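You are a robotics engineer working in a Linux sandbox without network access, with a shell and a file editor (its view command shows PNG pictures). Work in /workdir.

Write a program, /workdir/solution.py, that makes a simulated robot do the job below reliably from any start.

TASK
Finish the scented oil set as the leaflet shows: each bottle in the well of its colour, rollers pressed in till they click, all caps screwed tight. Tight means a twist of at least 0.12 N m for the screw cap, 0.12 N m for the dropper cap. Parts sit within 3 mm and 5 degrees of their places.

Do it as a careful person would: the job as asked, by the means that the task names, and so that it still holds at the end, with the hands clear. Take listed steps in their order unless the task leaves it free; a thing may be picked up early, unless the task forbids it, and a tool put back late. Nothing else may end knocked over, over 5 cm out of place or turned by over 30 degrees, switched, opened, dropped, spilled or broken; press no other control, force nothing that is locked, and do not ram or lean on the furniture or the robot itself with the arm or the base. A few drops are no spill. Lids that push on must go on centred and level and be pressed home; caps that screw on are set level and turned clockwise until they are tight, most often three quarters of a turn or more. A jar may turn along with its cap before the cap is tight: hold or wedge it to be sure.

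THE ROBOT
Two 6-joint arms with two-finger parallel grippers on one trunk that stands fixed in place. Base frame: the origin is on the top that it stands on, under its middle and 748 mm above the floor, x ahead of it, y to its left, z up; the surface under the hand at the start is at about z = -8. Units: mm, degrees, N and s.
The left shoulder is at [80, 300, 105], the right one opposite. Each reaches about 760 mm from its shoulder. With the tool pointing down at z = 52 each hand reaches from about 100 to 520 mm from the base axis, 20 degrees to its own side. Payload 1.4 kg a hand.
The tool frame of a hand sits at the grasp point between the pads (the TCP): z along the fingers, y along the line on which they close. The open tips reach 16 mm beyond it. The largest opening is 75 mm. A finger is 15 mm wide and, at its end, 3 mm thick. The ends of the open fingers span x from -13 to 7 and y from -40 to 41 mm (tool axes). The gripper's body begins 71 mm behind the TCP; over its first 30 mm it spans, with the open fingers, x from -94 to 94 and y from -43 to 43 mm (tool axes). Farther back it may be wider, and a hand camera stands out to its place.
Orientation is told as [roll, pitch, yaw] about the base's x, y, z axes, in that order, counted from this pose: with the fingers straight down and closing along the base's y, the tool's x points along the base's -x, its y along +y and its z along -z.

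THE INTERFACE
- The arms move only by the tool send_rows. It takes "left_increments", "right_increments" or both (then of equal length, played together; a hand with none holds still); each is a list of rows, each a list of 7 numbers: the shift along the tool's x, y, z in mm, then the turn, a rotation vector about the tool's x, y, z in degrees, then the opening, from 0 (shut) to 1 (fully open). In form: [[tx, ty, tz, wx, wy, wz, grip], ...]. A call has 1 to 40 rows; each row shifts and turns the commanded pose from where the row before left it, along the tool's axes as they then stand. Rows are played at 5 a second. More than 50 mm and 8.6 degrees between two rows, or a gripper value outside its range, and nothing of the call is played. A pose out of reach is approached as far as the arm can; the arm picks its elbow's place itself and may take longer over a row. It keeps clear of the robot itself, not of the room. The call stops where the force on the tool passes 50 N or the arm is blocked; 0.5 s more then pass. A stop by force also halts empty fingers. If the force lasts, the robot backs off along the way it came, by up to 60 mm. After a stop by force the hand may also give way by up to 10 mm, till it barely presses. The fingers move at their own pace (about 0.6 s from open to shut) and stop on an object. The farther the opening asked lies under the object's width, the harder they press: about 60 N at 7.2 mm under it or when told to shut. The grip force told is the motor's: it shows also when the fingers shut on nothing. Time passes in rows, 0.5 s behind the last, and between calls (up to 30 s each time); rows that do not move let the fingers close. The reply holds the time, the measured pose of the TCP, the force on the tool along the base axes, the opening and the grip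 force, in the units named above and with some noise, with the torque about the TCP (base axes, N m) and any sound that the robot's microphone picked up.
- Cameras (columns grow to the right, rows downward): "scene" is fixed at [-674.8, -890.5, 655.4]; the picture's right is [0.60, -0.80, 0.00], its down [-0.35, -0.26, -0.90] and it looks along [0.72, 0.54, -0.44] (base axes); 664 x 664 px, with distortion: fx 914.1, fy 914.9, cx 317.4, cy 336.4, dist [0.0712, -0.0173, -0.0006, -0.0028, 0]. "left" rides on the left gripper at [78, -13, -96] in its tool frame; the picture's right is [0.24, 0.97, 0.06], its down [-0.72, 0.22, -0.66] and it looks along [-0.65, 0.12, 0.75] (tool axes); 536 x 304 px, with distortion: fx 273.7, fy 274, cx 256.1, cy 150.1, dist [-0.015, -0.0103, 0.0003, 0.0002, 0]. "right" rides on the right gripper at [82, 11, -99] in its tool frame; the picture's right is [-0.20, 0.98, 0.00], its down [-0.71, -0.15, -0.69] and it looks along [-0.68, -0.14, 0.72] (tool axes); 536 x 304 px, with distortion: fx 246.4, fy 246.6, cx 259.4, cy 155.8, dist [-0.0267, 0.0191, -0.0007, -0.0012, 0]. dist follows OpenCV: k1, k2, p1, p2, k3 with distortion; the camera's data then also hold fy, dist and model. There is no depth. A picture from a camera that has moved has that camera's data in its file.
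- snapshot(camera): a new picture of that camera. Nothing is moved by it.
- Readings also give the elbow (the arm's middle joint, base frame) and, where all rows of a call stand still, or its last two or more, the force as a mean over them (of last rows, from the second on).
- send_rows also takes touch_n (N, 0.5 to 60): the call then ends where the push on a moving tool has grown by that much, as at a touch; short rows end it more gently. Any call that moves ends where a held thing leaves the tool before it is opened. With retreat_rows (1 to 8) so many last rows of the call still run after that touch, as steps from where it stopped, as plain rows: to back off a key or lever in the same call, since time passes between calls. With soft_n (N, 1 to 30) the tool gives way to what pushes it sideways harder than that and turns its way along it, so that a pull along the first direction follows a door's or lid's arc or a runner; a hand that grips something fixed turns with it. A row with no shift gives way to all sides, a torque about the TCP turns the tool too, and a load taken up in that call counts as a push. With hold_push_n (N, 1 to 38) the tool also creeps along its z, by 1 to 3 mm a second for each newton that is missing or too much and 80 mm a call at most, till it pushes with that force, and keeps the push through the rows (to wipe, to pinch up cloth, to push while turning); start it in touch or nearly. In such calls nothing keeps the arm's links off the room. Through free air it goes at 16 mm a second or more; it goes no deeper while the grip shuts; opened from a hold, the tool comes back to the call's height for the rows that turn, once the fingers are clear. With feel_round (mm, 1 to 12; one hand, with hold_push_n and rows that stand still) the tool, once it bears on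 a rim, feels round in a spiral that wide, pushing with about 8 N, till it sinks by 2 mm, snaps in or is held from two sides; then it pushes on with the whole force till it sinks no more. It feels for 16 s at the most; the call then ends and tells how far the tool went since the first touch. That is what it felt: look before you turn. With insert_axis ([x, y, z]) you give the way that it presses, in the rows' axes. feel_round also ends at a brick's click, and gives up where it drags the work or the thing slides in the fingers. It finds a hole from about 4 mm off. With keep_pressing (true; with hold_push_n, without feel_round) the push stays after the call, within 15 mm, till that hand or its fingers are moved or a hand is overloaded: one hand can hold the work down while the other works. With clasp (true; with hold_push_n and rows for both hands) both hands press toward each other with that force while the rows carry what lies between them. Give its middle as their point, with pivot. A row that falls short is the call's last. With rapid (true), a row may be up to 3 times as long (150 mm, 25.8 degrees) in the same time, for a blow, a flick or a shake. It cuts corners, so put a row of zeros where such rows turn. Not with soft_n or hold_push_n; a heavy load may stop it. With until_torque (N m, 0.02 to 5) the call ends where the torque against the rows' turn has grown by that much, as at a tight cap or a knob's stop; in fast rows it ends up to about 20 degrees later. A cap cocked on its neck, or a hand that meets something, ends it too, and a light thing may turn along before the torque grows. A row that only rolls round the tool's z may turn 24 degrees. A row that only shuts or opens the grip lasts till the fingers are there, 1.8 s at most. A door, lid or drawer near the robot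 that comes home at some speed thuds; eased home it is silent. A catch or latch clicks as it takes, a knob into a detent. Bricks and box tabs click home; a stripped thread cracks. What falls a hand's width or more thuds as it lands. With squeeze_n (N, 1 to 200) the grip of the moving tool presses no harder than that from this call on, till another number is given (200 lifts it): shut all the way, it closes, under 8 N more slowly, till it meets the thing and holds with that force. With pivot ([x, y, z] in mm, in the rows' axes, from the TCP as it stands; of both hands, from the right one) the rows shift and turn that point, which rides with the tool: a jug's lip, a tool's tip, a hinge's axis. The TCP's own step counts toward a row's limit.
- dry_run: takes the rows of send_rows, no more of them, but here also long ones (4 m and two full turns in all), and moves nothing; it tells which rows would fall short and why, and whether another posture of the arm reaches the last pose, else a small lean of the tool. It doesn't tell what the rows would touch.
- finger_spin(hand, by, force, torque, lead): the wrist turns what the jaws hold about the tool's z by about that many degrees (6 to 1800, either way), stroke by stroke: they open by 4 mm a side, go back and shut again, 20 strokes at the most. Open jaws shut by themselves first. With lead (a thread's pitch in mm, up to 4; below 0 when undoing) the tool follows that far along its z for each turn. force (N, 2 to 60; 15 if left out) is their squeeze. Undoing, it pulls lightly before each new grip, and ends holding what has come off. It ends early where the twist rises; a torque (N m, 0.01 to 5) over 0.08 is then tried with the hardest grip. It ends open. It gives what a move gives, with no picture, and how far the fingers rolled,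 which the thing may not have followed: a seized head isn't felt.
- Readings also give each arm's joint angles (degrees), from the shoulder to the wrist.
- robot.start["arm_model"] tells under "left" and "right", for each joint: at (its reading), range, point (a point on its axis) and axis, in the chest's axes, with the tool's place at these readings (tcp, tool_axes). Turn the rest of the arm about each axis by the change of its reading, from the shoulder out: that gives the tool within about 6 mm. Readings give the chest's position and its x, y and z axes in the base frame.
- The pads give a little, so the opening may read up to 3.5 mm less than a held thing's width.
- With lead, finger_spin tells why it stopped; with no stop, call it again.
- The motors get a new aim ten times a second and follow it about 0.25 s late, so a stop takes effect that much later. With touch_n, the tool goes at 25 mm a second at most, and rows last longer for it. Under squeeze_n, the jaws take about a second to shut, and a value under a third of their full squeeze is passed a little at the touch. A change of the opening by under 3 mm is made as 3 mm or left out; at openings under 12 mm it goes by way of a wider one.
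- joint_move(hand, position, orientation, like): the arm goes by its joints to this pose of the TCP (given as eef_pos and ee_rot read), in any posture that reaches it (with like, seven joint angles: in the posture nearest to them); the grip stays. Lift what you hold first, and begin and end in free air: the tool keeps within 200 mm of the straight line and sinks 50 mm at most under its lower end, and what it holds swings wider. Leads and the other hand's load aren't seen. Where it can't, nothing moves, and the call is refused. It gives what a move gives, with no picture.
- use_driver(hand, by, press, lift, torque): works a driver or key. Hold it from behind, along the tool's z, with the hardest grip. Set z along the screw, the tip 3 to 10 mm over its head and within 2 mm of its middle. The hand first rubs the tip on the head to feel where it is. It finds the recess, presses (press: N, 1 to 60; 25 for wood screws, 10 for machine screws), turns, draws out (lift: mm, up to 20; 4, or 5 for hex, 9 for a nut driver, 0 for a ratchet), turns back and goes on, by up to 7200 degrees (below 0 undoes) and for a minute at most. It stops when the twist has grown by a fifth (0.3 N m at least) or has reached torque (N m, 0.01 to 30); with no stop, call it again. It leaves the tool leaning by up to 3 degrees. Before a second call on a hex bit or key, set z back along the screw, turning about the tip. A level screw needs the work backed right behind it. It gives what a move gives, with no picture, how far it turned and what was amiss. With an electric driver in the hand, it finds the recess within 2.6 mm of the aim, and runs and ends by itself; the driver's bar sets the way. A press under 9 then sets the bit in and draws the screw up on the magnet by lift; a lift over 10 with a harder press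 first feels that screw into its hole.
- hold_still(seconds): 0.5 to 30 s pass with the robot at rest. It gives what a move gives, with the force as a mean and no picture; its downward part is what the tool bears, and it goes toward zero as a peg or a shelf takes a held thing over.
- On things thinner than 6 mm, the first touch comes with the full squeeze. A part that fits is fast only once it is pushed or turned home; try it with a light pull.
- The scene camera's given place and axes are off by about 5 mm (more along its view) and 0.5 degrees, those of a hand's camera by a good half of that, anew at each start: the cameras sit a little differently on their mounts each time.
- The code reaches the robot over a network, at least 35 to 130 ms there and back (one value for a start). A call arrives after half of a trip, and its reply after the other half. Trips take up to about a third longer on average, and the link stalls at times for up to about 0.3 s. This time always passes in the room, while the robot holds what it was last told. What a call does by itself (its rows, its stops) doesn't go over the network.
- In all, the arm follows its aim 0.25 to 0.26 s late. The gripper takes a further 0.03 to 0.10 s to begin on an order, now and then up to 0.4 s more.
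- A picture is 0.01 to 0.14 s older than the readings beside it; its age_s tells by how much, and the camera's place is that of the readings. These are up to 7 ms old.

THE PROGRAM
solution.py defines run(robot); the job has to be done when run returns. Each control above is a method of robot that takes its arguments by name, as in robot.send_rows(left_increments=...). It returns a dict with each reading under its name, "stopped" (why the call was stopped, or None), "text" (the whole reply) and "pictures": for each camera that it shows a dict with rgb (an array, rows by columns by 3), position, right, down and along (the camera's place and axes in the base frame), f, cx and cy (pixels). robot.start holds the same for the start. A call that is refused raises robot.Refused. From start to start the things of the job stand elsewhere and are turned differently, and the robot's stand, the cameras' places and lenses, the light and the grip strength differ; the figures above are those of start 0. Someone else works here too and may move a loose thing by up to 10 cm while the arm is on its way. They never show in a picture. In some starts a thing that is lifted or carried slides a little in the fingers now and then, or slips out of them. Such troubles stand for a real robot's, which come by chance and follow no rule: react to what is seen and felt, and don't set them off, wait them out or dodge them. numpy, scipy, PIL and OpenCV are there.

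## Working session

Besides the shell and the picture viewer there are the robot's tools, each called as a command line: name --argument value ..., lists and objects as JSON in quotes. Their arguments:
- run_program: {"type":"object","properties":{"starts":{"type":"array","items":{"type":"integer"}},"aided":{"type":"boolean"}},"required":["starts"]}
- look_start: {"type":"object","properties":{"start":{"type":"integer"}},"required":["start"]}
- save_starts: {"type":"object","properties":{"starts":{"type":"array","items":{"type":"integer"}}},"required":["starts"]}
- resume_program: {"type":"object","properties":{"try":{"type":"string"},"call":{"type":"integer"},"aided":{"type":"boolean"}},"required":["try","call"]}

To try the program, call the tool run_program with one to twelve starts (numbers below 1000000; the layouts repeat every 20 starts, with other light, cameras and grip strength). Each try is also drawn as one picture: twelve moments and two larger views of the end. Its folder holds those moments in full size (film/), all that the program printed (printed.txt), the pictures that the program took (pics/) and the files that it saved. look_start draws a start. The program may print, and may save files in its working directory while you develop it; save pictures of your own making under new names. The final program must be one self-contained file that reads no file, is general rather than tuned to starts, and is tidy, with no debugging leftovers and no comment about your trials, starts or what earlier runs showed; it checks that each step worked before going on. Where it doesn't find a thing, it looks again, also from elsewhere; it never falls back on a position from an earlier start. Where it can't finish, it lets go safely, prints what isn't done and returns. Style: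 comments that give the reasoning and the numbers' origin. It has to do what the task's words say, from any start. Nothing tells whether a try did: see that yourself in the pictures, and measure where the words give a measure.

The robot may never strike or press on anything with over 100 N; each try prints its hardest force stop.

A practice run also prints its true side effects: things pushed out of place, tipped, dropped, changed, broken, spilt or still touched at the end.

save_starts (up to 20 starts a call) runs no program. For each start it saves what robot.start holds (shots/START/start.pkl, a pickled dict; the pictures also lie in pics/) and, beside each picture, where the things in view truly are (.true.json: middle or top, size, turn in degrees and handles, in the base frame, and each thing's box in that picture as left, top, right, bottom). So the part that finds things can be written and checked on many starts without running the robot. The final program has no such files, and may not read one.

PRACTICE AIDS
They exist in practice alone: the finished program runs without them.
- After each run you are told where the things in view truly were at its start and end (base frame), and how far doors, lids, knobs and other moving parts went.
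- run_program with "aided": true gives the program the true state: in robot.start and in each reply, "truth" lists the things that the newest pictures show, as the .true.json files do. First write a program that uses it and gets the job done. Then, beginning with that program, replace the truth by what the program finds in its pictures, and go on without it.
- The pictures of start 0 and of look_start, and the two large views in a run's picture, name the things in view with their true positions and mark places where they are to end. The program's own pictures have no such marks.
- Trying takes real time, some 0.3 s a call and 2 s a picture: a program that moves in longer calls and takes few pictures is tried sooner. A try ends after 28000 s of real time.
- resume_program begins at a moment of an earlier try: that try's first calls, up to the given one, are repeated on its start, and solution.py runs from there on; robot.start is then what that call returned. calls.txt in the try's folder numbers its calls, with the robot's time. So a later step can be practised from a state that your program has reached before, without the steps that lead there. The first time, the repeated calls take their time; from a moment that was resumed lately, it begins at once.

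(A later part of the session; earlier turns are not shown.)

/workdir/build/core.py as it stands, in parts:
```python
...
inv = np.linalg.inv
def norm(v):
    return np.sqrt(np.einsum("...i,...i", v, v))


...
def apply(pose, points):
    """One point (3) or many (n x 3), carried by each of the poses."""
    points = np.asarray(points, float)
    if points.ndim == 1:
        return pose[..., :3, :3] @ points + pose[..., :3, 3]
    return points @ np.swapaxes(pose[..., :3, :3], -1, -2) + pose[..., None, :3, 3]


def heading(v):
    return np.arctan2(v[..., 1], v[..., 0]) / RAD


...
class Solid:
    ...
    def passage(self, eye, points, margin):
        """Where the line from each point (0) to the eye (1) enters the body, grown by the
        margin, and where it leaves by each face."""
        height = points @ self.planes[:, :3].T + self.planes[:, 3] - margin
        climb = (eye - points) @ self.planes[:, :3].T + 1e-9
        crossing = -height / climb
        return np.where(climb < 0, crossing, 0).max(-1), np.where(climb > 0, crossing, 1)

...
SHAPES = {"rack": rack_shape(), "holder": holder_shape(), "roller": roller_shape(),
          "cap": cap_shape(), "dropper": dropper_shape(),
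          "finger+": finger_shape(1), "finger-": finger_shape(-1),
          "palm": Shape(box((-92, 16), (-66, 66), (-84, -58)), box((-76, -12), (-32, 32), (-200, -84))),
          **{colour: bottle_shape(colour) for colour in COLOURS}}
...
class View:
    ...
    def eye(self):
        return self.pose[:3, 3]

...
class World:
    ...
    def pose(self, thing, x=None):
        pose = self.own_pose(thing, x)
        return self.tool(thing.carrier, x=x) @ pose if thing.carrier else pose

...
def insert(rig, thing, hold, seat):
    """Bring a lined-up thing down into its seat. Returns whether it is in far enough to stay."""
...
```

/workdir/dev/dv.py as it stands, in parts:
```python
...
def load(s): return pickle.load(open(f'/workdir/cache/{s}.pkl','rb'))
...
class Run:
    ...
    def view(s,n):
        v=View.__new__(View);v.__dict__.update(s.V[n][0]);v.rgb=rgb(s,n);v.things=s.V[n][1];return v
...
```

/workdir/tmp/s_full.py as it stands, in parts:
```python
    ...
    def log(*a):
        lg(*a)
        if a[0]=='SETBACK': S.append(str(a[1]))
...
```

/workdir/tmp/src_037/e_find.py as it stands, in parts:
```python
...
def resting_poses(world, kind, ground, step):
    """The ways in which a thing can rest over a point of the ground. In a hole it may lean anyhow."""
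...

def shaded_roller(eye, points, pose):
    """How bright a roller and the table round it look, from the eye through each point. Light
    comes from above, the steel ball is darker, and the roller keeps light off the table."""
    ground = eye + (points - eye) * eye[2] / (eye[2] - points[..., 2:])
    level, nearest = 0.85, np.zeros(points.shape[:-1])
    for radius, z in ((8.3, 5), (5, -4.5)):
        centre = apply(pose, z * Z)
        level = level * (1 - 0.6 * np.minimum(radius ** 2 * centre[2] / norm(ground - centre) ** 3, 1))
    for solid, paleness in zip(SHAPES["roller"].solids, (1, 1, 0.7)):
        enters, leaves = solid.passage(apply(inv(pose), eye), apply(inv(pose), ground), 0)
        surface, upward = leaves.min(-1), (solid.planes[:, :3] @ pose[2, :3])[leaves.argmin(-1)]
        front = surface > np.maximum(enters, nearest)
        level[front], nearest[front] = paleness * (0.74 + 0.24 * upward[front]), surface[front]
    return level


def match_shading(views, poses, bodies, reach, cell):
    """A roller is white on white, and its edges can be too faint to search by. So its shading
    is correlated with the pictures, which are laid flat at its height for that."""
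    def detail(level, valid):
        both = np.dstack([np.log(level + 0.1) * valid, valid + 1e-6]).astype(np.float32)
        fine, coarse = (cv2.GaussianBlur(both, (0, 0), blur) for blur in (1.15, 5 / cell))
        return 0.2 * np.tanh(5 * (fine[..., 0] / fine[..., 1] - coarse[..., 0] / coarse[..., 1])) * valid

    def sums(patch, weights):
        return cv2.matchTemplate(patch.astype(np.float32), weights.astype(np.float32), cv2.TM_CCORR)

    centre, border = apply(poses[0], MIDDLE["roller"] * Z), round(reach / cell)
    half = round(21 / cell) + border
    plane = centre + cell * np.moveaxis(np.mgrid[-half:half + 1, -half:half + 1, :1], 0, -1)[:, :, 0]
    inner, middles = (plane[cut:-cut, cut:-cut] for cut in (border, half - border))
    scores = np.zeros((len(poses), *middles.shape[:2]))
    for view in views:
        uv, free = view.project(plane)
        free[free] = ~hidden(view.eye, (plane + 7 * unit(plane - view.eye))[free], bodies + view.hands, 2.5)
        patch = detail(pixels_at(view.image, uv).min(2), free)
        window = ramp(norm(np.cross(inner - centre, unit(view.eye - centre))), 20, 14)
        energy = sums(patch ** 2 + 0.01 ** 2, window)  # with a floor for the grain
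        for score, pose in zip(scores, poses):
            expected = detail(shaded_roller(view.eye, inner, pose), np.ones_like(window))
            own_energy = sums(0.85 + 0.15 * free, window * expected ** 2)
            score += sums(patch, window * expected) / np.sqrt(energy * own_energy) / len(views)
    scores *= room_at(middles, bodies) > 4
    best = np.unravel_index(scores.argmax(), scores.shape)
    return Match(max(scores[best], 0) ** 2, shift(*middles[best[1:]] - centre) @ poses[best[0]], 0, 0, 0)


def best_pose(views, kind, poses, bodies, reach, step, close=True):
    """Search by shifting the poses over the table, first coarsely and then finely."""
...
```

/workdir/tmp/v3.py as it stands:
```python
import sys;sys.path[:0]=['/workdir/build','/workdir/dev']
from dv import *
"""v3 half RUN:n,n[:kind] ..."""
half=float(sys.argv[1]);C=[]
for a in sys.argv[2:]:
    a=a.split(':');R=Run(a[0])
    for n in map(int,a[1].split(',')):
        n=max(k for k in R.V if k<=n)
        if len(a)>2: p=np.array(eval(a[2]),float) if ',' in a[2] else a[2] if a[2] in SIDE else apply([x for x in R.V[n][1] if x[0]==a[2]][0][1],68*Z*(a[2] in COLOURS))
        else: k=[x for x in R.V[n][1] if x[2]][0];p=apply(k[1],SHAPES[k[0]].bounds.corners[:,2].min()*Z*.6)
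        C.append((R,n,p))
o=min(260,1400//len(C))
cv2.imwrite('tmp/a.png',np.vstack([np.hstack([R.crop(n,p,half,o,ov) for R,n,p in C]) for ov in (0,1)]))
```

```bash
cd /workdir && cat dev/ed.py && python3 - <<'E'
import sys;sys.path.insert(0,'dev')
from ed import *
p='src/e_find.py';s=open(p).read()
a=s.index('def shaded_roller');b=s.index('def match_shading')
s=s[:a]+'''def shaded_roller(eye, points, pose):
    """How bright a roller looks from the eye through each point, on a darker table and on a
    brighter one. Light comes from above, the steel ball and the ledge round the plug are darker,
    and the roller keeps light off the table."""
    ground = eye + (points - eye) * eye[2] / (eye[2] - points[..., 2:])
    level, nearest = np.array([0.8, 0.98])[:, None, None], np.zeros(points.shape[:-1])
    for radius, z in ((8.3, 5), (5, -4.5)):
        centre = apply(pose, z * Z)
        level = level * (1 - 0.6 * np.minimum(radius ** 2 * centre[2] / norm(ground - centre) ** 3, 1))
    for solid, (paleness, ledge) in zip(SHAPES["roller"].solids, ((1, 0), (1, 0.15), (0.8, 0))):
        enters, leaves = solid.passage(apply(inv(pose), eye), apply(inv(pose), ground), 0)
        faces = (paleness - ledge * (solid.planes[:, 2] < -0.9)) * (0.58 + 0.4 * solid.planes[:, :3] @ pose[2, :3])
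        front = leaves.min(-1) > np.maximum(enters, nearest)
        level[:, front], nearest[front] = faces[leaves.argmin(-1)[front]], leaves.min(-1)[front]
    return level


'''+s[b:]
s=s.replace('''    scores = np.zeros((len(poses), *middles.shape[:2]))
''','''    scores = np.zeros((len(poses), 2, *middles.shape[:2]))
''')
s=s.replace('''        for score, pose in zip(scores, poses):
            expected = detail(shaded_roller(view.eye, inner, pose), np.ones_like(window))
            own_energy = sums(0.85 + 0.15 * free, window * expected ** 2)
            score += sums(patch, window * expected) / np.sqrt(energy * own_energy) / len(views)
''','''        for both, pose in zip(scores, poses):
            for score, level in zip(both, shaded_roller(view.eye, inner, pose)):
                expected = detail(level, np.ones_like(window))
                own_energy = sums(0.85 + 0.15 * free, window * expected ** 2)
                score += sums(patch, window * expected) / np.sqrt(energy * own_energy) / len(views)
''')
s=s.replace("middles[best[1:]] - centre","middles[best[2:]] - centre")
open(p,'w').write(s)
E
./build.sh; cat > tmp/qc5.py <<'E'
import sys;sys.path[:0]=['/workdir/build','/workdir/dev']
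from dv import *
O=pickle.load(open('tmp/conf.pkl','rb'));res=pickle.load(open('tmp/conf2.pkl','rb'))
class W:
    def __init__(s,k): s.k=k
    def sized(s,p): return p*[s.k,s.k,s.k,1]
def item(r): return [o for o in O if o['run']==r[1] and o['ns'][0]==r[2]][0]
T=sorted([r for r in res if r[0] and r[1]!='037_start43'],key=lambda r:r[6])
F=sorted([r for r in res if not r[0] and r[6]<.4],key=lambda r:-r[6])
for r in (T[:14]+T[30:120:30] if sys.argv[1]=='t' else F[:12]):
    o=item(r);t0=time.time()
    poses=resting_poses(W(o['scale']),'roller',o['p']*[1,1,0],10)
    ss=np.array([best_pose([v],'roller',poses,o['bodies'],13,1.).score for v in o['V']])
    out=[]
    for k in range(3,len(ss)+1):
        V=[o['V'][i] for i in np.argsort(-ss[:k])[:3]]
        f=best_pose(V,'roller',poses,o['bodies'],13,1.);out.append('%.2f/%.2f/%d'%(f.score,f.edges,heading(f.pose[:3,2])))
    print(r[1][:3]+r[1][9:],r[2],r[3][:2].astype(int),round(r[6],2),ss,*out,round(time.time()-t0),flush=True)
E
(python3 tmp/qc5.py t > tmp/o1.txt 2>&1 & python3 tmp/qc5.py f > tmp/o2.txt 2>&1; wait); cat tmp/o1.txt; echo; cat tmp/o2.txt
```

```text
def sub(f,a,b,n=1):
    p='/workdir/src/'+f if '/' not in f else f;s=open(p).read()
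    assert s.count(a)>=1,('missing',a)
    assert n==0 or s.count(a)==n,('count',s.count(a),a)
    open(p,'w').write(s.replace(a,b))
def between(f,a,b,new):
    p='/workdir/src/'+f if '/' not in f else f;s=open(p).read();i=s.index(a);j=s.index(b,i+len(a)) if b else len(s)
    open(p,'w').write(s[:i]+new+s[j:])
def setdims(d):
    import re
    p='/workdir/src/c_shapes.py';s=open(p).read()
    for k,v in d.items(): s,n=re.subn(r'(?<![\w"])%s=-?[\d.]+(?=[,)])'%k,'%s=%g'%(k,round(float(v),2)),s,count=1);assert n==1,k
    open(p,'w').write(s)
03747 738 [349  91] 0.17 [0.45 0.45 0.41 0.44 0.41] 0.33/0.00/90 0.33/0.00/90 0.33/0.00/90 7
03747 664 [349  91] 0.19 [0.37 0.43 0.4  0.49 0.42] 0.29/0.00/90 0.36/0.00/90 0.39/0.00/100 7
03747 188 [348  91] 0.21 [0.52 0.49 0.57] 0.37/0.00/90 3
03321 911 [175  73] 0.22 [0.56 0.45 0.46 0.42 0.73] 0.29/0.00/-130 0.29/0.00/-130 0.46/0.28/-9 7
03747 644 [345  91] 0.25 [0.38 0.54 0.59 0.44 0.48] 0.39/0.27/103 0.42/0.29/103 0.46/0.28/100 7
03321 196 [ 386 -268] 0.25 [0.6  0.3  0.47] 0.35/0.31/116 3
03321 731 [ 381 -270] 0.25 [0.4  0.61 0.58 0.26 0.5 ] 0.40/0.40/130 0.40/0.40/130 0.40/0.00/-80 6
03321 751 [ 389 -272] 0.26 [0.55 0.59 0.24 0.38 0.32] 0.37/0.35/119 0.32/0.00/-80 0.32/0.00/-80 6
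03538 496 [  17 -142] 0.29 [0.75 0.6  0.64] 0.52/0.32/-126 3
03321 873 [ 385 -271] 0.29 [0.28 0.57 0.8 ] 0.38/0.34/116 3
03538 174 [376 215] 0.3 [0.86 0.56 0.66] 0.49/0.30/69 3
03538 188 [  20 -142] 0.33 [0.6  0.57 0.71] 0.52/0.28/-129 3
03321 1057 [165  57] 0.33 [0.58 0.61 0.57] 0.48/0.25/-27 3
03538 631 [  18 -145] 0.34 [0.57 0.75 0.6 ] 0.58/0.36/-127 3
03426 180 [ 333 -212] 0.43 [0.53 0.37 0.57] 0.47/0.35/126 3
03033 192 [ 208 -176] 0.56 [0.82 0.64 0.63] 0.62/0.36/74 3
03741 168 [ 295 -159] 0.64 [0.72 0.64 0.78] 0.69/0.33/-123 3

03747 804 [ 576 -105] 0.29 [0.38 0.28 0.36 0.44 0.33] 0.26/0.00/-69 0.34/0.00/-50 0.34/0.00/-50 7
03747 750 [ 572 -103] 0.28 [0.39 0.24 0.26 0.25 0.24] 0.25/0.00/-59 0.24/0.00/90 0.24/0.00/90 7
03632 213 [378 427] 0.19 [0.24 0.31 0.3  0.32 0.31] 0.23/0.00/-80 0.23/0.00/160 0.23/0.00/160 7
03321 847 [649 464] 0.19 [0.3  0.27 0.33 0.27 0.22] 0.19/0.00/140 0.20/0.00/140 0.20/0.00/140 6
03321 859 [ 631 -431] 0.18 [0.31 0.22 0.28 0.34 0.34] 0.18/0.00/170 0.20/0.00/-80 0.21/0.00/-80 6
03432 263 [ -11 -370] 0.18 [0.28 0.27 0.32 0.31 0.3 ] 0.10/0.00/-80 0.18/0.00/-109 0.16/0.00/-100 6
03532 254 [  -8 -372] 0.16 [0.25 0.19 0.31 0.15 0.27] 0.11/0.00/150 0.11/0.00/150 0.21/0.00/-10 6
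03321 1009 [ 629 -427] 0.14 [0.24 0.39 0.2  0.29 0.33] 0.19/0.00/0 0.16/0.00/-109 0.18/0.00/-109 6
03746 188 [-14 543] 0.14 [0.22 0.24 0.27 0.27 0.25] 0.14/0.00/-40 0.11/0.00/0 0.10/0.00/-160 7
03743 811 [  54 -640] 0.13 [0.32 0.22 0.32 0.25 0.19] 0.14/0.00/-10 0.18/0.00/170 0.18/0.00/170 7
03743 725 [356 257] 0.12 [0.36 0.28 0.38 0.26 0.28] 0.17/0.00/150 0.17/0.00/150 0.17/0.00/150 7
03743 961 [  69 -631] 0.12 [0.23 0.32 0.19 0.26 0.28] 0.14/0.00/-30 0.12/0.00/180 0.12/0.00/-19 6
```

```bash
cd /workdir && dev/lg2 037_start52 978 1080 "" 150 | head -60; python3 tmp/v3.py 40 037_start52:986,988,1016,1018,1045,1047,1075,1077:382,-30,7 2>&1 | tail -3
```

```text
979 track left roller [.32 .33 .93] 43 1 [.01 -.65 1.83 1.05 0. -0.]
981 track left roller [.33 .34 .93] 37 0 [.01 -.77 -.47 .04 0. -0.]
984 track left roller [.24 .3 .65] 20 0 [0. 0. 0. -0. 0. -0.]
988 SETBACK the roller isn't where it was
995 confirm roller [376. -45. 8.] [.71 .48 .94] 152 [1. -2. -0.] 159
997 confirm roller [376. -45. 8.] [.59 .36 .97] 114 [1. -2. -0.] 156
999 confirm roller [376. -45. 8.] [.67 .41 .97] 128 [1. -2. -0.] 156
999 track right roller [.41 .41 .97] 140 0 [.02 .28 -.3 -1.68 -0. 0.]
999 track right roller [.37 .37 .97] 104 1 [.01 -.21 -.03 .03 0. -0.]
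999 track right roller [.48 .49 .96] 153 1 [-.03 -0. .31 -.25 0. 0.]
1001 plan roller [377. -48. 8.] -1.8 left lean 80 slack 7 w 10 -.09 6.24 16 [428. 391.]
1004 track left roller [.28 .29 .93] 41 1 [.02 -.26 1.49 2.5 -0. -0.]
1006 track left roller [.28 .29 .93] 37 0 [-0. .16 -.4 .06 0. -0.]
1011 track left roller [.36 .45 .62] 28 4 [.04 0. .27 -.58 -0. 0.]
1018 SETBACK the roller isn't where it was
1025 confirm roller [376. -47. 8.] [.71 .5 .92] 143 [0. 1. -0.] 154
1027 confirm roller [376. -47. 8.] [.71 .45 .97] 120 [0. 1. -0.] 153
1029 confirm roller [376. -47. 8.] [.37 .28 .93] 136 [0. 0. -0.] -140
1029 track right roller [.27 .31 .76] 139 0 [.05 .22 -.77 .49 -0. -0.]
1029 track right roller [.44 .45 .97] 130 1 [.06 -.13 .1 -.36 0. 0.]
1029 track right roller [.49 .51 .92] 151 2 [-0. -.05 .06 -.38 -0. 0.]
1031 plan roller [376. -47. 8.] -1.46 left lean 80 slack 7 w 10 .12 6.56 16 [394. 536.]
1034 track left roller [.33 .34 .94] 48 1 [.02 .07 2.21 .26 -0. -0.]
1036 track left roller [.35 .36 .93] 32 1 [-0. -.97 -1.2 .45 -0. -0.]
1038 track left roller [.38 .42 .82] 30 3 [.02 .1 .36 1.66 0. -0.]
1047 SETBACK the roller isn't where it was
1054 confirm roller [375. -45. 8.] [.74 .54 .91] 151 [1. -0. -0.] 167
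1056 confirm roller [375. -45. 8.] [.51 .28 .94] 135 [8. 3. -0.] 77
1058 confirm roller [375. -45. 8.] [.56 .39 .85] 137 [1. -2. -0.] 170
1058 track right roller [.33 .35 .85] 126 1 [.01 1.68 -.57 -2.77 0. 0.]
1058 track right roller [.36 .37 .96] 88 5 [.09 -.89 -.29 1.89 -0. -0.]
1058 track right roller [.52 .54 .95] 152 3 [-.04 -.36 .25 .41 0. -0.]
1060 plan roller [376. -46. 8.] -1.79 left lean 80 slack 7 w 10 -.13 6.48 16 [397. 540.]
1063 track left roller [.34 .35 .93] 38 0 [.01 -.87 .44 1.75 -0. -0.]
1065 track left roller [.4 .42 .93] 36 0 [.02 -.2 .93 .91 0. -0.]
1068 track left roller [.35 .4 .74] 26 1 [.01 .07 .16 .81 0. -0.]
1077 SETBACK the roller isn't where it was
```

View /workdir/tmp/a.png

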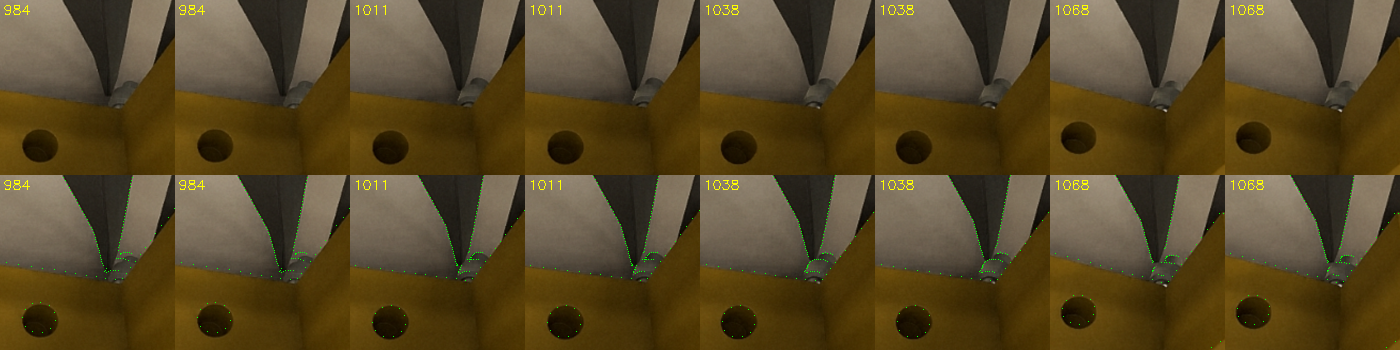

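```bash
cd /workdir && dev/cl 037_start52 left 979 990 | cut -c1-190; dev/cl 037_start52 left 1006 1019 | cut -c1-190; cat src/h_plan.py
```

```text
980 send 5 16.8 [393.5 -22.0 36.2] [-17.8 -4.9 -15.6] 16.6 0.0 [1.9 -2.2 1.5] [0.0 0.06 0.02]  
982 send 1 16.8 [393.7 -21.0 34.1] [-17.7 -4.8 -16.4] 16.6 0.1 [-0.5 1.1 0.9] [0.01 0.02 0.0]  
983 send 4 16.8 [393.1 -20.3 14.8] [-18.2 -4.6 -15.8] 16.6 0.0 [-0.2 -0.4 2.0] [0.03 -0.02 0.0]  
985 send 1 16.8 [393.8 -20.4 14.3] [-17.7 -4.9 -15.9] 16.6 0.1 [3.5 -1.6 0.1] [0.0 0.07 -0.01]  
986 send 1 16.8 [393.8 -20.6 13.5] [-17.9 -5.0 -15.9] 16.6 0.0 [2.8 -2.0 0.6] [0.05 0.01 -0.02]  
987 send 1 16.8 [392.9 -21.2 13.2] [-18.0 -4.9 -16.2] 16.6 0.1 [-0.7 0.9 0.4] [0.05 0.0 0.02]  
988 send 1 0.0 [392.8 -21.4 13.6] [-18.2 -5.0 -16.3] 15.0 26.5 [0.4 -1.3 0.4] [0.06 0.01 0.06]  
989 send 1 0.0 [393.1 -21.5 13.5] [-18.2 -5.0 -16.2] 15.0 26.4 [1.8 -0.4 0.5] [-0.01 0.02 -0.03]  
990 send 1 24.0 [393.5 -21.3 13.1] [-18.0 -5.1 -16.2] 23.9 0.0 [-0.3 1.5 1.5] [0.01 -0.06 0.0]  
1007 send 1 16.8 [395.6 -22.0 35.2] [-17.7 -5.1 -16.6] 15.9 0.1 [0.5 -0.6 1.2] [-0.04 0.03 0.03]  
1008 send 1 16.8 [395.6 -22.1 35.1] [-17.7 -5.1 -16.6] 15.9 0.0 [-0.1 -0.2 0.8] [-0.02 0.01 0.0]  
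1009 send 1 16.8 [394.3 -21.1 33.3] [-17.6 -4.8 -16.7] 15.9 0.1 [-0.4 -1.0 -0.8] [0.0 0.04 0.0]  
1010 send 4 16.8 [395.2 -20.8 15.3] [-17.9 -4.6 -16.8] 15.9 0.1 [-0.8 -0.4 1.7] [0.03 -0.06 0.01]  
1012 send 1 16.8 [394.6 -21.4 12.6] [-18.0 -4.5 -16.1] 15.9 0.0 [1.8 -1.0 0.8] [0.03 0.04 -0.02]  
1013 send 1 16.8 [394.4 -21.8 12.5] [-18.0 -4.5 -16.4] 15.9 0.2 [-1.6 0.4 -0.5] [0.0 0.02 0.03]  
1014 send 1 16.8 [394.6 -21.3 12.4] [-17.8 -4.5 -16.2] 15.9 0.3 [-1.5 0.5 0.5] [-0.06 0.02 -0.01]  
1015 send 1 16.8 [394.6 -20.8 12.3] [-17.6 -4.4 -16.3] 15.9 0.1 [-3.4 1.4 -0.7] [-0.04 -0.02 0.0]  
1016 send 1 16.8 [393.5 -20.5 12.5] [-17.6 -4.2 -16.3] 15.9 0.5 [-2.7 2.5 -1.5] [-0.05 -0.05 0.0]  
1017 send 1 16.8 [394.5 -20.0 13.2] [-17.6 -4.5 -16.8] 15.9 0.4 [-2.7 1.5 -0.5] [-0.02 0.05 0.04]  
1018 send 1 0.0 [394.1 -20.1 13.5] [-17.6 -4.4 -17.0] 15.0 25.5 [-3.1 3.1 -0.1] [-0.05 -0.01 0.01]  
1019 send 1 0.0 [393.8 -20.2 13.6] [-17.6 -4.4 -17.0] 15.0 26.4 [-2.2 2.0 0.5] [0.02 0.05 -0.01]  
# ----------------------------------------------------------------------------------------
# Choosing grips. The small parts lie on their sides and have to end upright. The hand
# takes them leaning one way and sets them down leaning the other way.
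# ----------------------------------------------------------------------------------------
# held: the thing's pose in the tool's axes. A grip that isn't firm only serves to get it into the open.
Grip = collections.namedtuple("Grip", "held width opening liking firm")
Hold = collections.namedtuple("Hold", "merit hand grip spin")  # spin: about the thing's axis
Carry = collections.namedtuple("Carry", "merit take give thing colour spare")
GOOD_ENOUGH = 7.5  # the merit of a carry with some mm of room and some degrees for the joints
# Where a thing is gripped: height on its axis, how much lower the tips reach when they
# come from above, how far past the axis when they come from the side, and the radius there.
# The first place is the best; the others are for things that are hard to get at.
GRIP_PLACES = {"roller": [(3.9, 2.7, 5.2, ROLLER_RADIUS), (3.9, 1, 2.5, ROLLER_RADIUS), (-6, -1.5, 4, PLUG_RADIUS)],
               "cap": [(19, 7, 8, CAP_RADIUS), (26, 3, 3, CAP_RADIUS), (5, 3, 3, CAP_RADIUS)],
               "dropper": [(9, 4.5, 8.5, COLLAR_RADIUS), (9, 2, 3, COLLAR_RADIUS), (36, 4, 6, BULB_RADIUS)],
               **dict.fromkeys(COLOURS, [(46, 8, 8, SMALL_BOTTLE.half), (52, 5, 4, SMALL_BOTTLE.half),
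                                         (65, 4, 4, NECK_RADIUS + 1)]),
               "marigold": [(49, 8, 10, BIG_BOTTLE.half), (55, 5, 4, BIG_BOTTLE.half), (69, 4, 4, NECK_RADIUS + 1)]}
RISE = 50  # mm that the hand comes straight down, and goes straight up again
LEANS = [0, 15, 30, 40, 46, 52, 58, 64, 72, 90, 105, 120, 135, 180]


def side_grip(kind, scale, lean, slack, place=0):
    """The pads on opposite sides, with the thing's top leaning toward the camera."""
    height, lower, bite, radius = np.multiply(GRIP_PLACES[kind][place], scale)
    sine, cosine = np.sin(lean * RAD), np.cos(lean * RAD)
    past = (bite - TIP_HALF) * sine + TIP_HALF * (1 - abs(cosine)) * np.sign(sine)
    if kind == "roller" and 46 < lean < 80 and not place:  # else the slanted edges would bear on the neck
        height += 11 * np.tan((lean - 46) * RAD)
    held = shift(*TIP_MIDDLE) @ turn("y", 180 - lean) @ shift(past, 0, lower * cosine - height)
    liking = slack / 4 - abs(lean) / 40 * (kind in COLOURS) - 1.5 * place
    return Grip(held, 2 * radius, 2 * radius + slack, liking, place <= (kind in COLOURS))


def cross_grip(kind, scale, yaw, lean):
    """The pads on the two ends, or askew across the thing, for one that lies against a wall."""
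    _, _, bite, radius = np.multiply(GRIP_PLACES[kind][0], scale)
    corners = scale * SHAPES[kind].bounds.corners
    if kind == "dropper":  # by its collar, where that stands out over the bulb
        corners, bite = scale * SHAPES[kind].solids[0].corners, -radius / 2
    held = turn("z", yaw) @ turn("x", 90) @ shift(z=-scale * MIDDLE[kind])
    across = apply(held, corners)[:, 1]
    centred = shift(1, np.ptp(across) / 2 - across.max(), lean / 12 - bite)
    held = shift(*TIP_MIDDLE) @ turn("y", -lean) @ centred @ held
    return Grip(held, np.ptp(across), np.ptp(across) + 7, -1.0 * (yaw % 180 > 0), False)


def all_grips(kind, scale):
    leans = sorted({sign * lean for lean in LEANS for sign in (1, -1)})[1:]
    grips = [side_grip(kind, scale, lean, slack) for lean in leans for slack in (11, 5)]
    grips += [side_grip(kind, scale, lean, 7, place) for lean in range(-160, 181, 20) for place in (1, 2)]
    if kind not in COLOURS:
        grips += [cross_grip(kind, scale, end + yaw, lean) for end in (0, 180) for lean in (0, 20, 35)
                  for yaw in ((0,) if kind == "dropper" else (0, -25, 25, -50, 50))]
    return {(hand, index): grip for hand in SIDE for index, grip in enumerate(grips)}


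def from_above_table(rig, hand, grip, tools):
    """Which poses of the tool have the jaws about level and the whole hand over the table."""
    balls = carried(tools, rig.hand_balls(hand, grip.opening))
    return (np.abs(tools[:, 2, 1]) < 0.4) & (tools[:, 2, 2] < -0.2) & ((balls[..., 2] - balls[..., 3]).min(1) > 0.3)


def holds(rig, thing, pose, grips, rise=RISE):
    """For each hand's grips, the best way to hold a thing at a pose and to lift it from there.
    The merit counts room for the hand and for the joints, jaws that close level, and the view."""
    world, best, aim = rig.world, {}, apply(pose, GRIP_PLACES[thing.kind][0][0] * Z)
    spins = QUARTERS if thing.kind in COLOURS else turn("z", np.arange(0, 360, 10))
    bodies, heights = world.bodies([thing]), shift(z=[0, 10, rise / 2, rise])[:, None]
    for (hand, index), grip in grips.items():
        tools = pose @ spins @ inv(grip.held)
        if not (usable := from_above_table(rig, hand, grip, tools)).any():
            continue
        tools = heights @ tools
        q = world.joints(hand, tools)
        room = np.minimum(joint_room(q[:2]).min(0), joint_room(q[2:]).min(0) + 8)
        if not (usable := usable & (room > 1)).any():
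            continue
        tools, q = tools[:, usable], q[:, usable]
        gaps = rig.clearance(hand, q.reshape(-1, 6), grip.opening, [thing], table=-4).reshape(4, -1).min(0)
        if gaps.max() <= 0.8:
            continue
        # The other camera tells most if it can look along the line on which the jaws close.
        facing = np.abs(tools[0, :, :3, 1] @ unit(shoulder(OTHER[hand]) - pose[:3, 3])) * (pose[2, 2] > 0.9)
        blind = hidden(aim, (tools[2] @ world.mount(hand))[:, :3, 3], bodies)
        merits = (2 * np.log(np.clip(gaps, 0.8, 9)) - 99 * (gaps <= 0.8)
                  + np.minimum(room[usable], 16) / 8 - np.abs(q[0, :, 4] - 90) / 90
                  - 8 * np.abs(tools[0, :, 2, 1]) + facing - 2 * blind)
        best[hand, index] = Hold(merits.max() + rig.whim(), hand, grip, spins[usable][merits.argmax()])
    return best


def best_grips(rig, found, pose):
    """The best grips of some holds, of those that also suit a thing that rests like this."""
    ranked = sorted(found.items(), key=lambda item: -item[1].merit - item[1].grip.liking)
    return dict([(key, hold.grip) for key, hold in ranked
                 if from_above_table(rig, hold.hand, hold.grip, pose @ QUARTERS @ inv(hold.grip.held)).any()][:24])


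def best_carry(first, second):
    """The best grip that serves at two poses: its merit and its two holds, or None."""
    pairs = [(min(a.merit, b.merit) + (a.merit + b.merit) / 4 + a.grip.liking, a, b)
             for key, a in first.items() if (b := second.get(key))]
    return max(pairs, key=lambda pair: pair[0], default=None)


def open_rests(world, thing, axes):
    """Sets of poses in which a thing may be put down: upright if its foot is wide, lying, or else
    with these axes, from which it will find its own rest."""
    choices = [np.eye(4)] * (thing.kind not in ("roller", "dropper")) + [turn("y", 90), axes]
    rests = np.array([set_down(thing.kind, choice, np.arange(0, 360, 30)) for choice in choices])
    rests[..., :3, 3] *= world.scale
    return list(rests)


def spare_places(rig, thing, rests, goal, *legs):
    """Poses on open table where a thing can be put down for a new grip, the likeliest first: near
    its goal, and in easy reach for the grips that bring it there and for those that take it on."""
    world = rig.world
    places = np.stack(grid(np.arange(140, 501, 36), np.arange(-576, 577, 36), [0]), 1)
    room = np.minimum(room_at(places + 10 * Z, world.bodies([thing]), 90), on_map(world.table, places) - 50)
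    place, rest = grid(np.nonzero(room > (72 if thing.kind == "dropper" else 42))[0], range(len(rests)))
    poses, places = shift(*places[place].T) @ rests[rest], places[place]
    merits = room[place] / 30 - norm(places - goal[:3, 3]) / 400 - (places[:, 0] < 170)
    merits += rig.random.random(len(poses))
    for grips, weight in zip(legs, (3, 1)):
        best = np.full(len(poses), -40.0)
        for (hand, _), grip in grips.items():
            to_tools = QUARTERS @ inv(grip.held)
            for to_tool in to_tools[from_above_table(rig, hand, grip, shift(z=8) @ rests[0] @ to_tools)]:
                best = np.maximum(best, joint_room(world.joints(hand, poses @ to_tool)))
        merits += np.minimum(best, 16) / 8 + 2 * weight * (best > 2)
    return poses[np.argsort(-merits)[:16]]


def holds_on(rig, thing):
    return holds(rig, thing, rig.world.pose(thing), all_grips(thing.kind, rig.world.scale))


def plans_via_spare(rig, thing, here, there, goal):
    """Carries from the holds here to spare places, judged also by how it goes on from those to
    the holds there, if it is to go on."""
    world, plans = rig.world, []
    tipping = {key: grip for key, grip in all_grips(thing.kind, world.scale).items()
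               if grip.firm and -0.72 < grip.held[2, 2] < -0.5}  # from lying to upright
    *proper, as_it_is = open_rests(world, thing, world.pose(thing))
    for rests in (*proper, as_it_is):
        if plans and rests is as_it_is or not (bring := best_grips(rig, here, rests[0])):
            continue
        fetch = best_grips(rig, there or {}, rests[0]) or tipping
        for pose in spare_places(rig, thing, rests, goal, bring, fetch):
            between = holds(rig, thing, pose, bring | fetch)
            if first := best_carry(here, between):
                second = first if there is None else best_carry(between, there)
                onward = second[0] if second else len(between.keys() & fetch.keys()) / 4 - 20
                plans.append(Carry(min(first[0], onward) - 2, *first[1:], thing, None, pose))
                if plans[-1].merit > GOOD_ENOUGH:
                    return plans
    return plans


def plan_aside(rig, things):
    """A carry that takes the first of these things that can be gripped out of the way, or None."""
    for thing in things:
        if plans := plans_via_spare(rig, thing, holds_on(rig, thing), None, rig.world.pose(thing)):
            return max(plans, key=lambda plan: plan.merit)
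    return None


def plan_carry(rig, options, seats, loose):
    """The best carry, out of pairs of a thing and a colour's seat. Where no grip serves at both
    ends, the thing goes to a spare place; where there is no grip at all, its neighbour does."""
    world, here, there, plans = rig.world, {}, {}, []
    for thing, colour in options:
        if thing not in here:
            here[thing] = holds_on(rig, thing)
        if colour not in there:
            firm = {key: grip for key, grip in all_grips(thing.kind, world.scale).items() if grip.firm}
            there[colour] = holds(rig, thing, seat_pose(world, seats[colour]), firm, seats[colour].entry + 25)
        if direct := best_carry(here[thing], there[colour]):
            plans.append(Carry(*direct, thing, colour, None))
    if not any(plan.merit > GOOD_ENOUGH for plan in plans):
        thing, colour = max(options, key=lambda option: (len(here[option[0]]), len(there[option[1]])))
        plans += plans_via_spare(rig, thing, here[thing], there[colour], seat_pose(world, seats[colour]))
    if not plans:
        distances = {other: min(norm(world.middle(other) - world.middle(stuck)) for stuck in here)
                     for other in loose if other not in here and other.anchor is not None}
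        neighbours = [other for other in sorted(distances, key=distances.get) if distances[other] < 110]
        if aside := plan_aside(rig, neighbours):
            return aside
        raise NoWay(f"no grip on the {options[0][0].kind}")
    best = max(plans, key=lambda plan: plan.merit)
    log("plan", best.thing.kind, world.middle(best.thing).round(), best.merit, best.take.hand, "lean", round(np.arctan2(best[1].grip.held[0, 2], -best[1].grip.held[2, 2]) / RAD), "slack", round(best[1].grip.opening - best[1].grip.width), "w", round(best[1].grip.width), best[1].merit, best[2].merit, len(plans), best.colour or best.spare[:2, 3].round())  # DEV
    return best


def plan_delivery(rig, carry, seats, goal):
    """Where a held thing can go with the grip that it truly has: the best of the seats, or else
    the first spare place that will do. Returns the carry to there."""
    world, thing = rig.world, carry.thing
    grips = {(thing.carrier, 0): carry.take.grip._replace(held=world.own_pose(thing))}
    plans = [carry._replace(give=hold, colour=colour) for colour, seat in seats.items()
             for hold in holds(rig, thing, seat_pose(world, seat), grips, seat.entry + 25).values()]
    if plans:
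        log("deliver", [(plan.colour, round(plan.give.merit)) for plan in plans])  # DEV
        return max(plans, key=lambda plan: plan.give.merit)
    spare = [] if carry.spare is None else [carry.spare]
    spare += [pose for rests in open_rests(world, thing, DOWN @ world.own_pose(thing))
              for pose in spare_places(rig, thing, rests, goal, grips)]
    for drop, pose in itertools.product((0, 3, 8), spare):  # the fingers may stand out beyond it
        for hold in holds(rig, thing, shift(z=drop) @ pose, grips).values():
            log("deliver", drop, pose[:2, 3].round())  # DEV
            return carry._replace(give=hold, colour=None, spare=pose)
    raise NoWay(f"nowhere to put the {thing.kind}")
```

```bash
cd /workdir && cat > tmp/qi.py <<'E'
import glob,re,sys
rows=[]
for d in sorted(glob.glob('/workdir/runs/'+sys.argv[1]+'_start*')):
    try: L=open(d+'/log.txt').read().split('\n')
    except: continue
    cur=None;grip=''
    for i,l in enumerate(L):
        w=l.split()
        if len(w)<2: continue
        if w[1]=='gripped': grip=round(float(w[2])-float(w[3]),1)
        if w[1]=='inhand':
            T=[x.split() for x in L[i+1:i+14] if x.split() and x.split()[0]==w[0] and x.split()[1]=='track']
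            prev=[x.split() for x in L[max(i-9,0):i] if x.split() and x.split()[0]==w[0] and x.split()[1]=='track']
            if T and not prev and T[0][3]=='roller' and len(T)>1:
                cur=dict(run=d[-11:].replace('_start','/'),n=w[0],grip=grip,st=float(w[2]),sl=float(w[3]),j=' '.join(w[4:]),tr=[float(t[4][1:]) for t in T],taps=0,out='')
        if cur:
            if w[1]=='tap': cur['taps']+=1
            if w[1] in('down','SETBACK'): cur['out']=' '.join(w[1:])[:28];rows.append(cur);cur=None
rows.sort(key=lambda r:r['sl'])
print(len(rows))
for k,r in enumerate(rows):
    if k<10 or r['taps'] or 'SETB' in r['out']: print(k,*r.values())
import numpy as np
print(np.percentile([r['grip'] for r in rows if r['grip']!=''],[0,5,25,50,75,95,100]))
E
python3 tmp/qi.py '03[0-7]' | sed 's/0\././g'
```

```text
94
0 033/27 668 -.9 .14 .18 [ 3. -2.25 -3. ] [.26, .25, .24, .32] 0 down roller 1.55
1 035/35 397 -.8 .21 .21 [-1.5 -3. 6. ] [.27, .46, .25, .32] 0 down roller -.28
2 035/21 432 -.7 .21 .22 [-. -1.5 6. ] [.24, .39, .28, .4] 17 down roller -1.03
3 037/43 677 -1.1 .16 .22 [ -6. 8.25 -36. ] [.31, .3, .19, .18] 0 down roller 4.58
4 033/21 604 -1.1 .21 .24 [-4.5 7.5 9. ] [.29, .32, .35, .31] 22 SETBACK the roller doesn't g
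5 033/29 630 -.8 .21 .24 [-3. 3.75 -3. ] [.34, .32, .34, .39] 0 down roller .39
6 033/34 664 -1.4 .24 .24 [-.75 -.75 3. ] [.33, .31, .33, .4] 0 SETBACK the roller has slid 
7 035/21 623 -.9 .24 .24 [. .75 3. ] [.3, .33, .26, .3] 0 down roller .44
8 037/52 669 -.3 .24 .24 [ 1.5 -. -. ] [.36, .41, .47, .33] 22 SETBACK the roller doesn't g
9 033/33 407 -1.0 .25 .25 [-. -3. -3.] [.29, .4, .39, .38] 0 down roller .3
23 037/43 611 -1.1 .21 .26 [-.75 . 33. ] [.33, .33, .22, .25] 0 SETBACK the left hand has me
24 037/43 625 -1.1 .23 .26 [ 2.25 1.5 -24. ] [.34, .33, .2, .25] 0 SETBACK the left hand has me
27 030/31 436 -1.6 .22 .27 [-1.5 -3.75 9. ] [.33, .31, .27, .26] 0 SETBACK the right arm was st
33 037/43 542 -1.1 .21 .27 [-.75 -4.5 24. ] [.31, .28, .49, .23] 22 SETBACK the roller doesn't g
35 037/52 745 -.3 .27 .27 [-1.5 . -. ] [.34, .33, .37, .36] 22 SETBACK the roller doesn't g
36 030/22 485 -.7 .28 .28 [ . -.75 3. ] [.28, .33, .29, .35] 1 down roller -.15
38 033/21 407 -.7 .28 .28 [ 1.5 -2.25 . ] [.35, .42, .37, .28] 22 SETBACK the roller doesn't g
40 036/32 965 -1.0 .28 .28 [-.75 -1.5 -3. ] [.27, .28, .53, .33] 22 SETBACK the roller doesn't g
41 037/52 816 -.3 .28 .28 [-.75 -. 3. ] [.35, .27, .37, .32] 22 SETBACK the roller doesn't g
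47 036/32 809 -.5 .29 .29 [ . -1.5 3. ] [.3, .43, .38, .41] 10 down roller -1.1
50 037/49 741 -.9 .28 .29 [ . . -6.] [.32, .33, .34, .49] 1 down roller .13
62 037/46 761 -1.1 .31 .31 [-.75 -.75 -. ] [.26, .38, .43, .27] 1 down roller 1.57
66 037/47 520 -1.0 .3 .32 [ .75 -2.25 -6. ] [.36, .39, .37, .29] 22 SETBACK the roller doesn't g
72 036/32 651 -1.1 .3 .33 [-.75 -2.25 . ] [.46, .43, .36, .41] 22 SETBACK the roller doesn't g
73 036/32 1140 -1.0 .33 .33 [ .75 -1.5 -3. ] [.35, .42, .34, .4] 0 SETBACK the roller doesn't g
79 036/32 714 -1.1 .33 .34 [-1.5 -2.25 3. ] [.47, .48, .37, .44] 13 down roller .85
82 030/30 394 -.6 .31 .35 [ .75 -1.5 -6. ] [.37, .39, .44, .36] 22 SETBACK the roller doesn't g
83 036/37 555 -.5 .23 .35 [ 2.25 -2.25 -3. ] [.32, .39, .38, .44] 2 down roller 2.1
[-1.6 -1.3 -1.1 -1.  -.7 -.5 -.3]
```

```bash
cd /workdir && dev/lg2 037_start43 520 562 "" 130; python3 tmp/v3.py 30 037_start43:529,531,533:roller 037_start43:540,542,544,545,550,551 2>&1 | tail -3
```

```text
522 plan roller [245. 110. 7.] 1.55 left lean 72 slack 11 w 14 5.51 5.14 2 lavender
525 track left roller [.34 .35 .96] 138 0 [.01 -.67 -.13 -2.57 -0. 0.]
527 track left roller [.34 .34 .96] 138 8 [.09 .3 5.31 1.73 0. -0.]
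531 track left roller [.4 .41 .95] 126 81 [-.3 .66 -1.33 .55 0. -0.]
533 gripped 13.2 14.27
542 inhand .21 .27 [-.75 -4.5 24.]
542 track left roller [.31 .34 .83] 48 2 [.26 -.3 -.95 .3 -.5 0.]
542 track right roller [.28 .29 .91] 33 16 [.55 -.45 3.55 .18 .18 0.]
542 track right roller [.49 .54 .8] 12 0 [0. 0. 0. -0. 0. 0.]
542 track right roller [.23 .25 .86] 29 0 [0. 0. 0. -0. 0. 0.]
544 deliver [('lavender', 5), ('rose', 5)]
550 track right lavender [.38 .52 .56] 165 2 [.25 -.32 .01 .04 .04 .13]
550 track left lavender [.38 .46 .68] 10 0 [0. 0. 0. 0. 0. -0.]
550 inhand .3 .31 [2.25 -3. -6.]
550 track right roller [.45 .5 .8] 23 0 [-.01 .01 -.01 .01 .03 -0.]
550 track left roller [.29 .34 .73] 49 1 [.07 -.11 -.01 .13 .04 0.]
554 track right lavender [.38 .47 .65] 163 10 [-.16 .21 .01 .01 -.01 .19]
554 track right roller [.41 .46 .8] 21 0 [-0. -.02 .05 -.01 .05 0.]
555 lower 1.04 1.03 [.02 -.21 .64 .01 .6] 
556 lower 8.84 9.79 [-.62 -.05 .66 -.11 .41] 
557 lower 7.64 9.05 [-.24 .45 .96 -.04 .68] 
558 lower 6.44 8.06 [-.2 -.26 .9 -.19 .63] snap
559 lower 5.24 8.17 [-.78 .25 1.35 -.37 .69] snap
560 lower 5.24 8.17 [-.97 .09 1.32 -.24 .71] snap
561 lower 5.24 8.26 [-.94 .36 1.22 -.26 .81] snap
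562 lower 5.24 8.18 [-.43 1.15 1.62 .3 1.49] snap
```

```bash
cd /workdir && grep -l feel_round runs/*/solution.py runs/*/core_used.txt 2>/dev/null | head; cat src/b_arm.py | sed -n 75,212p; sed -n '/def slide/,$p' src/f_rig.py
```

```text
runs/008_start10/solution.py
    origins, axes = joint_axes(frames)
    torques = np.zeros(np.shape(q))
    masses = [(1.47, (0, 0, 132)), (0.98, (122, 0, 54)), (0.47, (55, 0, -60)),
              (0.4, (0, 0, -37)), (0.7, (-44, 0, -86))]
    for link, (kg, centre) in enumerate(masses, 1):
        arm = (apply(frames[link], centre)[..., None, :] - origins) / 1000
        torques[..., :link + 1] += np.sum(axes * np.cross(arm, -9.81 * kg * Z), -1)[..., :link + 1]
    return torques


def read_tool(reply, hand):
    tool = shift(*reply[f"{hand}_eef_pos"])
    tool[:3, :3] = Rotation.from_euler("xyz", reply[f"{hand}_ee_rot"], degrees=True).as_matrix()
    return tool @ DOWN


Posture = collections.namedtuple("Posture", "q way width")


class Slipped(Setback):
    """What a hand held has left it."""


class Arm:
    """Drives one arm by its joint angles, as the motors read them.

    Each joint sticks until its aim is some tenths of a degree away, which makes several
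    millimetres at the fingers. So the aim is kept ahead of each joint: by its friction in
    the direction in which it is to go, and by a droop. Both are learnt from the readings.
    """

    def __init__(self, robot, hand, listener):
        self.robot, self.hand, self.listener = robot, hand, listener
        self.take_reading(robot.start)
        self.aim, self.aim_known = self.q.copy(), False
        self.opening = self.width
        self.way = np.zeros(6)  # +1 or -1: how each joint moved last
        self.droop = self.free_droop = np.zeros(6)  # as it is now, and as it was last in free air
        self.friction = FRICTION.copy()
        self.lead_cov = np.diag([0.3 ** 2] * 6 + [0.04 ** 2] * 6)
        self.sounds, self.at_work = "", False  # at work: with its fingers round a thing
        self.barred = [np.full(6, 999.0)]  # postures at which the robot has stopped the arm short of its body
        self.report()

    def report(self):
        self.listener(self.hand, Posture(self.q, self.way, self.width))

    def take_reading(self, reply):
        self.reply = reply
        self.q = joints_for(self.hand, read_tool(reply, self.hand))
        self.width = reply[f"{self.hand}_grip_width"]
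        self.force = np.array(reply[f"{self.hand}_force"])
        self.moment = np.array(reply[f"{self.hand}_moment"])

    def note(self, reply):
        before = self.q
        self.take_reading(reply)
        self.way = np.where(np.abs(self.q - before) > 0.12, np.sign(self.q - before), self.way)
        self.report()
        self.sounds += str(reply.get("heard", ""))

    def jump(self, q):
        """Set the aim outright, in free air. Rows only add to it, each call with some error."""
        tool = links(self.hand, q)[-1] @ DOWN
        angles = Rotation.from_matrix(tool[:3, :3]).as_euler("xyz", degrees=True)
        self.note(self.robot.joint_move(
            hand=self.hand, position=tool[:3, 3].tolist(), orientation=angles.tolist(),
            like=self.reply[f"{self.hand}_joint angles"]))
        self.aim, self.aim_known, self.droop = np.array(q, float), True, np.zeros(6)
        self.lead_cov[:6, :6] += 0.3 ** 2 * np.eye(6)

    def lose_aim(self):
        """The robot has moved the aim by itself. The droop makes up for that till the next jump."""
        self.aim, self.aim_known = self.q + self.droop, False
        self.lead_cov[:6, :6] += 0.5 ** 2 * np.eye(6)

    def send(self, aims, pace=1.0, **options):
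        """Play aims for the joints as rows, cut up to stay under 50 mm and 8.6 degrees."""
        path = [self.aim]
        for aim in np.clip(aims, JOINT_LOW - [0, 20, 4, 0, 4, 0], JOINT_HIGH):
            begin = path[-1]
            tools = links(self.hand, np.linspace(begin, aim, 9))[-1]
            steps = as_six(inv(tools[:-1]) @ tools[1:])
            count = int(8 / pace * max(norm(steps[:, :3]).max() / 42, norm(steps[:, 3:]).max() / 7.8)) + 1
            path += list(np.linspace(begin, aim, count + 1)[1:])
        tools = links(self.hand, np.array(path))[-1]
        rows = [[*step, min(self.opening / 75, 1.0)]
                for step in as_six(inv(tools[:-1]) @ tools[1:]).tolist()]
        for first in range(0, len(rows), 40):
            chunk = rows[first:first + 40]
            self.note(self.robot.send_rows(**{f"{self.hand}_increments": chunk}, **options))
            self.aim = path[first + len(chunk)]
            reason = self.reply["stopped"] or next((key for key in self.reply if "out of reach" in key), None)
            if reason:
                log("STOP", [l for l in self.reply["text"].splitlines() if "reach" in l or "stop" in l])  # DEV
                self.lose_aim()
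                self.barred += [self.q] * ("robot's body" in self.reply["text"])
                trouble = Slipped if "left the tool" in reason else Setback if self.reply["stopped"] else NoWay
                raise trouble(f"the {self.hand} arm was stopped: {reason}")

    def lead_for(self, force, point, q=None):
        """The lead that makes a point of the tool press with a force."""
        return levers(self.hand, self.q if q is None else q, point) @ force / 1000 / STIFFNESS

    def follow(self, path, push=0.0, contact=np.zeros(6), **options):
        """Go through a list of joint angles. The aim of a joint that is to stay goes to the
        middle of its dead band. `push` is a further lead, to press on something. `contact` is
        the lag that a touch may cause, which isn't learnt as droop; with None, nothing is."""
        start, last, way, aims = self.q, self.q, np.zeros(6), []
        for q in path:
            going = np.abs(q - last) > 0.015
            way = np.where(going, np.sign(q - last), way)
            last = np.where(going, q, last)
            aims.append(q + self.droop + way * self.friction)
        self.send(np.add(aims, push), **options)
        gone = self.q - start
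        self.lead_cov[:6, :6] += (0.035 ** 2 + 0.2 ** 2 * min(np.abs(gone).max() / 20, 2)) * np.eye(6)
        if norm(self.force) > 1.7 * FREE_FORCE:
            self.droop = self.free_droop
            raise Setback(f"the {self.hand} hand has met something")
        if contact is not None and norm(self.force) < FREE_FORCE:
            way = np.where((way == 0) & (np.abs(gone) > 0.2), np.sign(gone), way)
            self.learn_leads(way, 0.1 ** 2 * np.eye(6) + np.outer(contact, contact) + np.diag(100 * (way == 0)))

    def learn_leads(self, way, noise):
        """A Kalman filter's update, from how far the joints have stayed behind their aims."""
        slopes = np.hstack([np.eye(6), np.diag(way)])
        gain = self.lead_cov @ slopes.T @ inv(slopes @ self.lead_cov @ slopes.T + noise)
        change = gain @ (self.aim - self.q - self.droop - way * self.friction)
        self.droop = np.clip(self.droop + change[:6], -6, 6)
        self.friction = np.clip(self.friction + change[6:], 0.3 * FRICTION, 1.5 * FRICTION)
        self.lead_cov -= gain @ slopes @ self.lead_cov

    def grip(self, opening, **options):
        self.opening = float(opening)
        self.send([self.aim], **options)


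    def slide(self, hand, tool, step=8.0, **options):
        """Take the tool straight to a pose, by so many millimetres or degrees a row."""
        start = self.world.tool(hand)
        way = as_six(inv(start) @ tool)
        shares = np.linspace(0, 1, int(norm(way) / step) + 2)[1:]
        path = self.nearest_posture(hand, start @ nudge(np.outer(shares, way)))
        self.arms[hand].follow(list(path), **SOFT, **options)

    def lift(self, hand, height):
        """Go straight up, as far as the arm can."""
        path = self.leaned(hand, shift(z=np.arange(6, height + 7, 7)) @ self.world.tool(hand))
        if path := list(itertools.takewhile(lambda q: joint_room(q) > -3, path)):
            self.arms[hand].follow(path, **SOFT)

    def miss(self, hand, tool, point):
        """How far a point of the tool is from where this pose has it, and the turn that is left."""
        now = self.world.tool(hand)
        return np.append(apply(tool, point) - apply(now, point), as_six(tool @ inv(now))[3:])

    def steer(self, hand, tool, tolerance, point, **options):
        """One step to a pose. Each joint that moves adds scatter, so only those worth it are
        moved. The tolerance is for x, y and z of a point of the tool, and the turns about these."""
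        arm, error = self.arms[hand], self.miss(hand, tool, point) / tolerance
        effect = np.hstack([levers(hand, arm.q, point) * RAD, joint_axes(links(hand, arm.q))[1]]) / tolerance
        effects = effect.T * JOINT_SETS[1:, None]
        steps = np.linalg.pinv(effects, 1e-3) @ error
        left = norm((effects @ steps[..., None])[..., 0] - error) ** 2 + SCATTER ** 2 * np.sum(effects ** 2, (1, 2))
        left += 1e3 * (joint_room(arm.q + steps) < min(0.5, joint_room(arm.q) - 0.01))
        arm.follow([arm.q + steps[left.argmin()]], **SOFT, **options)

    def settle(self, hand, tool, tolerance, point, tries=8):
        """Steer till the tool is within the tolerance. Returns whether it was so at once."""
        for steps in range(tries):
            if norm(self.miss(hand, tool, point) / tolerance) < 1:
                break
            self.steer(hand, tool, tolerance, point)
        log("  settle", steps, self.miss(hand, tool, point))  # DEV
        return steps == 0

    def viewpoints(self, hand, target, distances, slants):
        """Postures that show a point 10 degrees beyond the fingertips, and the camera's places.
        `slants` are angles of the sight from the vertical."""
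        tips = apply(inv(self.world.mount(hand)), TIP_Z * Z)
        around, slant, roll, distance = grid(np.arange(0, 360, 20), slants, np.arange(0, 360, 30), distances)
        cameras = (shift(*target) @ turn("z", around) @ turn("x", 180 + slant) @ turn("z", roll)
                   @ shift(z=-distance) @ turn("x", heading(tips[::-1]) - 10))
        q = self.world.joints(hand, cameras @ inv(self.world.mount(hand)))
        good = joint_room(q) > 3
        return q[good], cameras[good, :3, 3]

    def go_to_best(self, hand, q, merits, headroom=0.0):
        """Go to the best of the postures that is free. Returns whether there was one."""
        ranked = q[np.argsort(-merits)[:np.isfinite(merits).sum()]]
        for first in range(0, min(len(ranked), 900), 30):
            batch = ranked[first:first + 30]
            for posture in batch[self.clearance(hand, batch, load=self.load(hand), table=headroom) > ROOM][:1]:
                with contextlib.suppress(NoWay):
                    self.go(hand, posture)
                    return True
        return False
```

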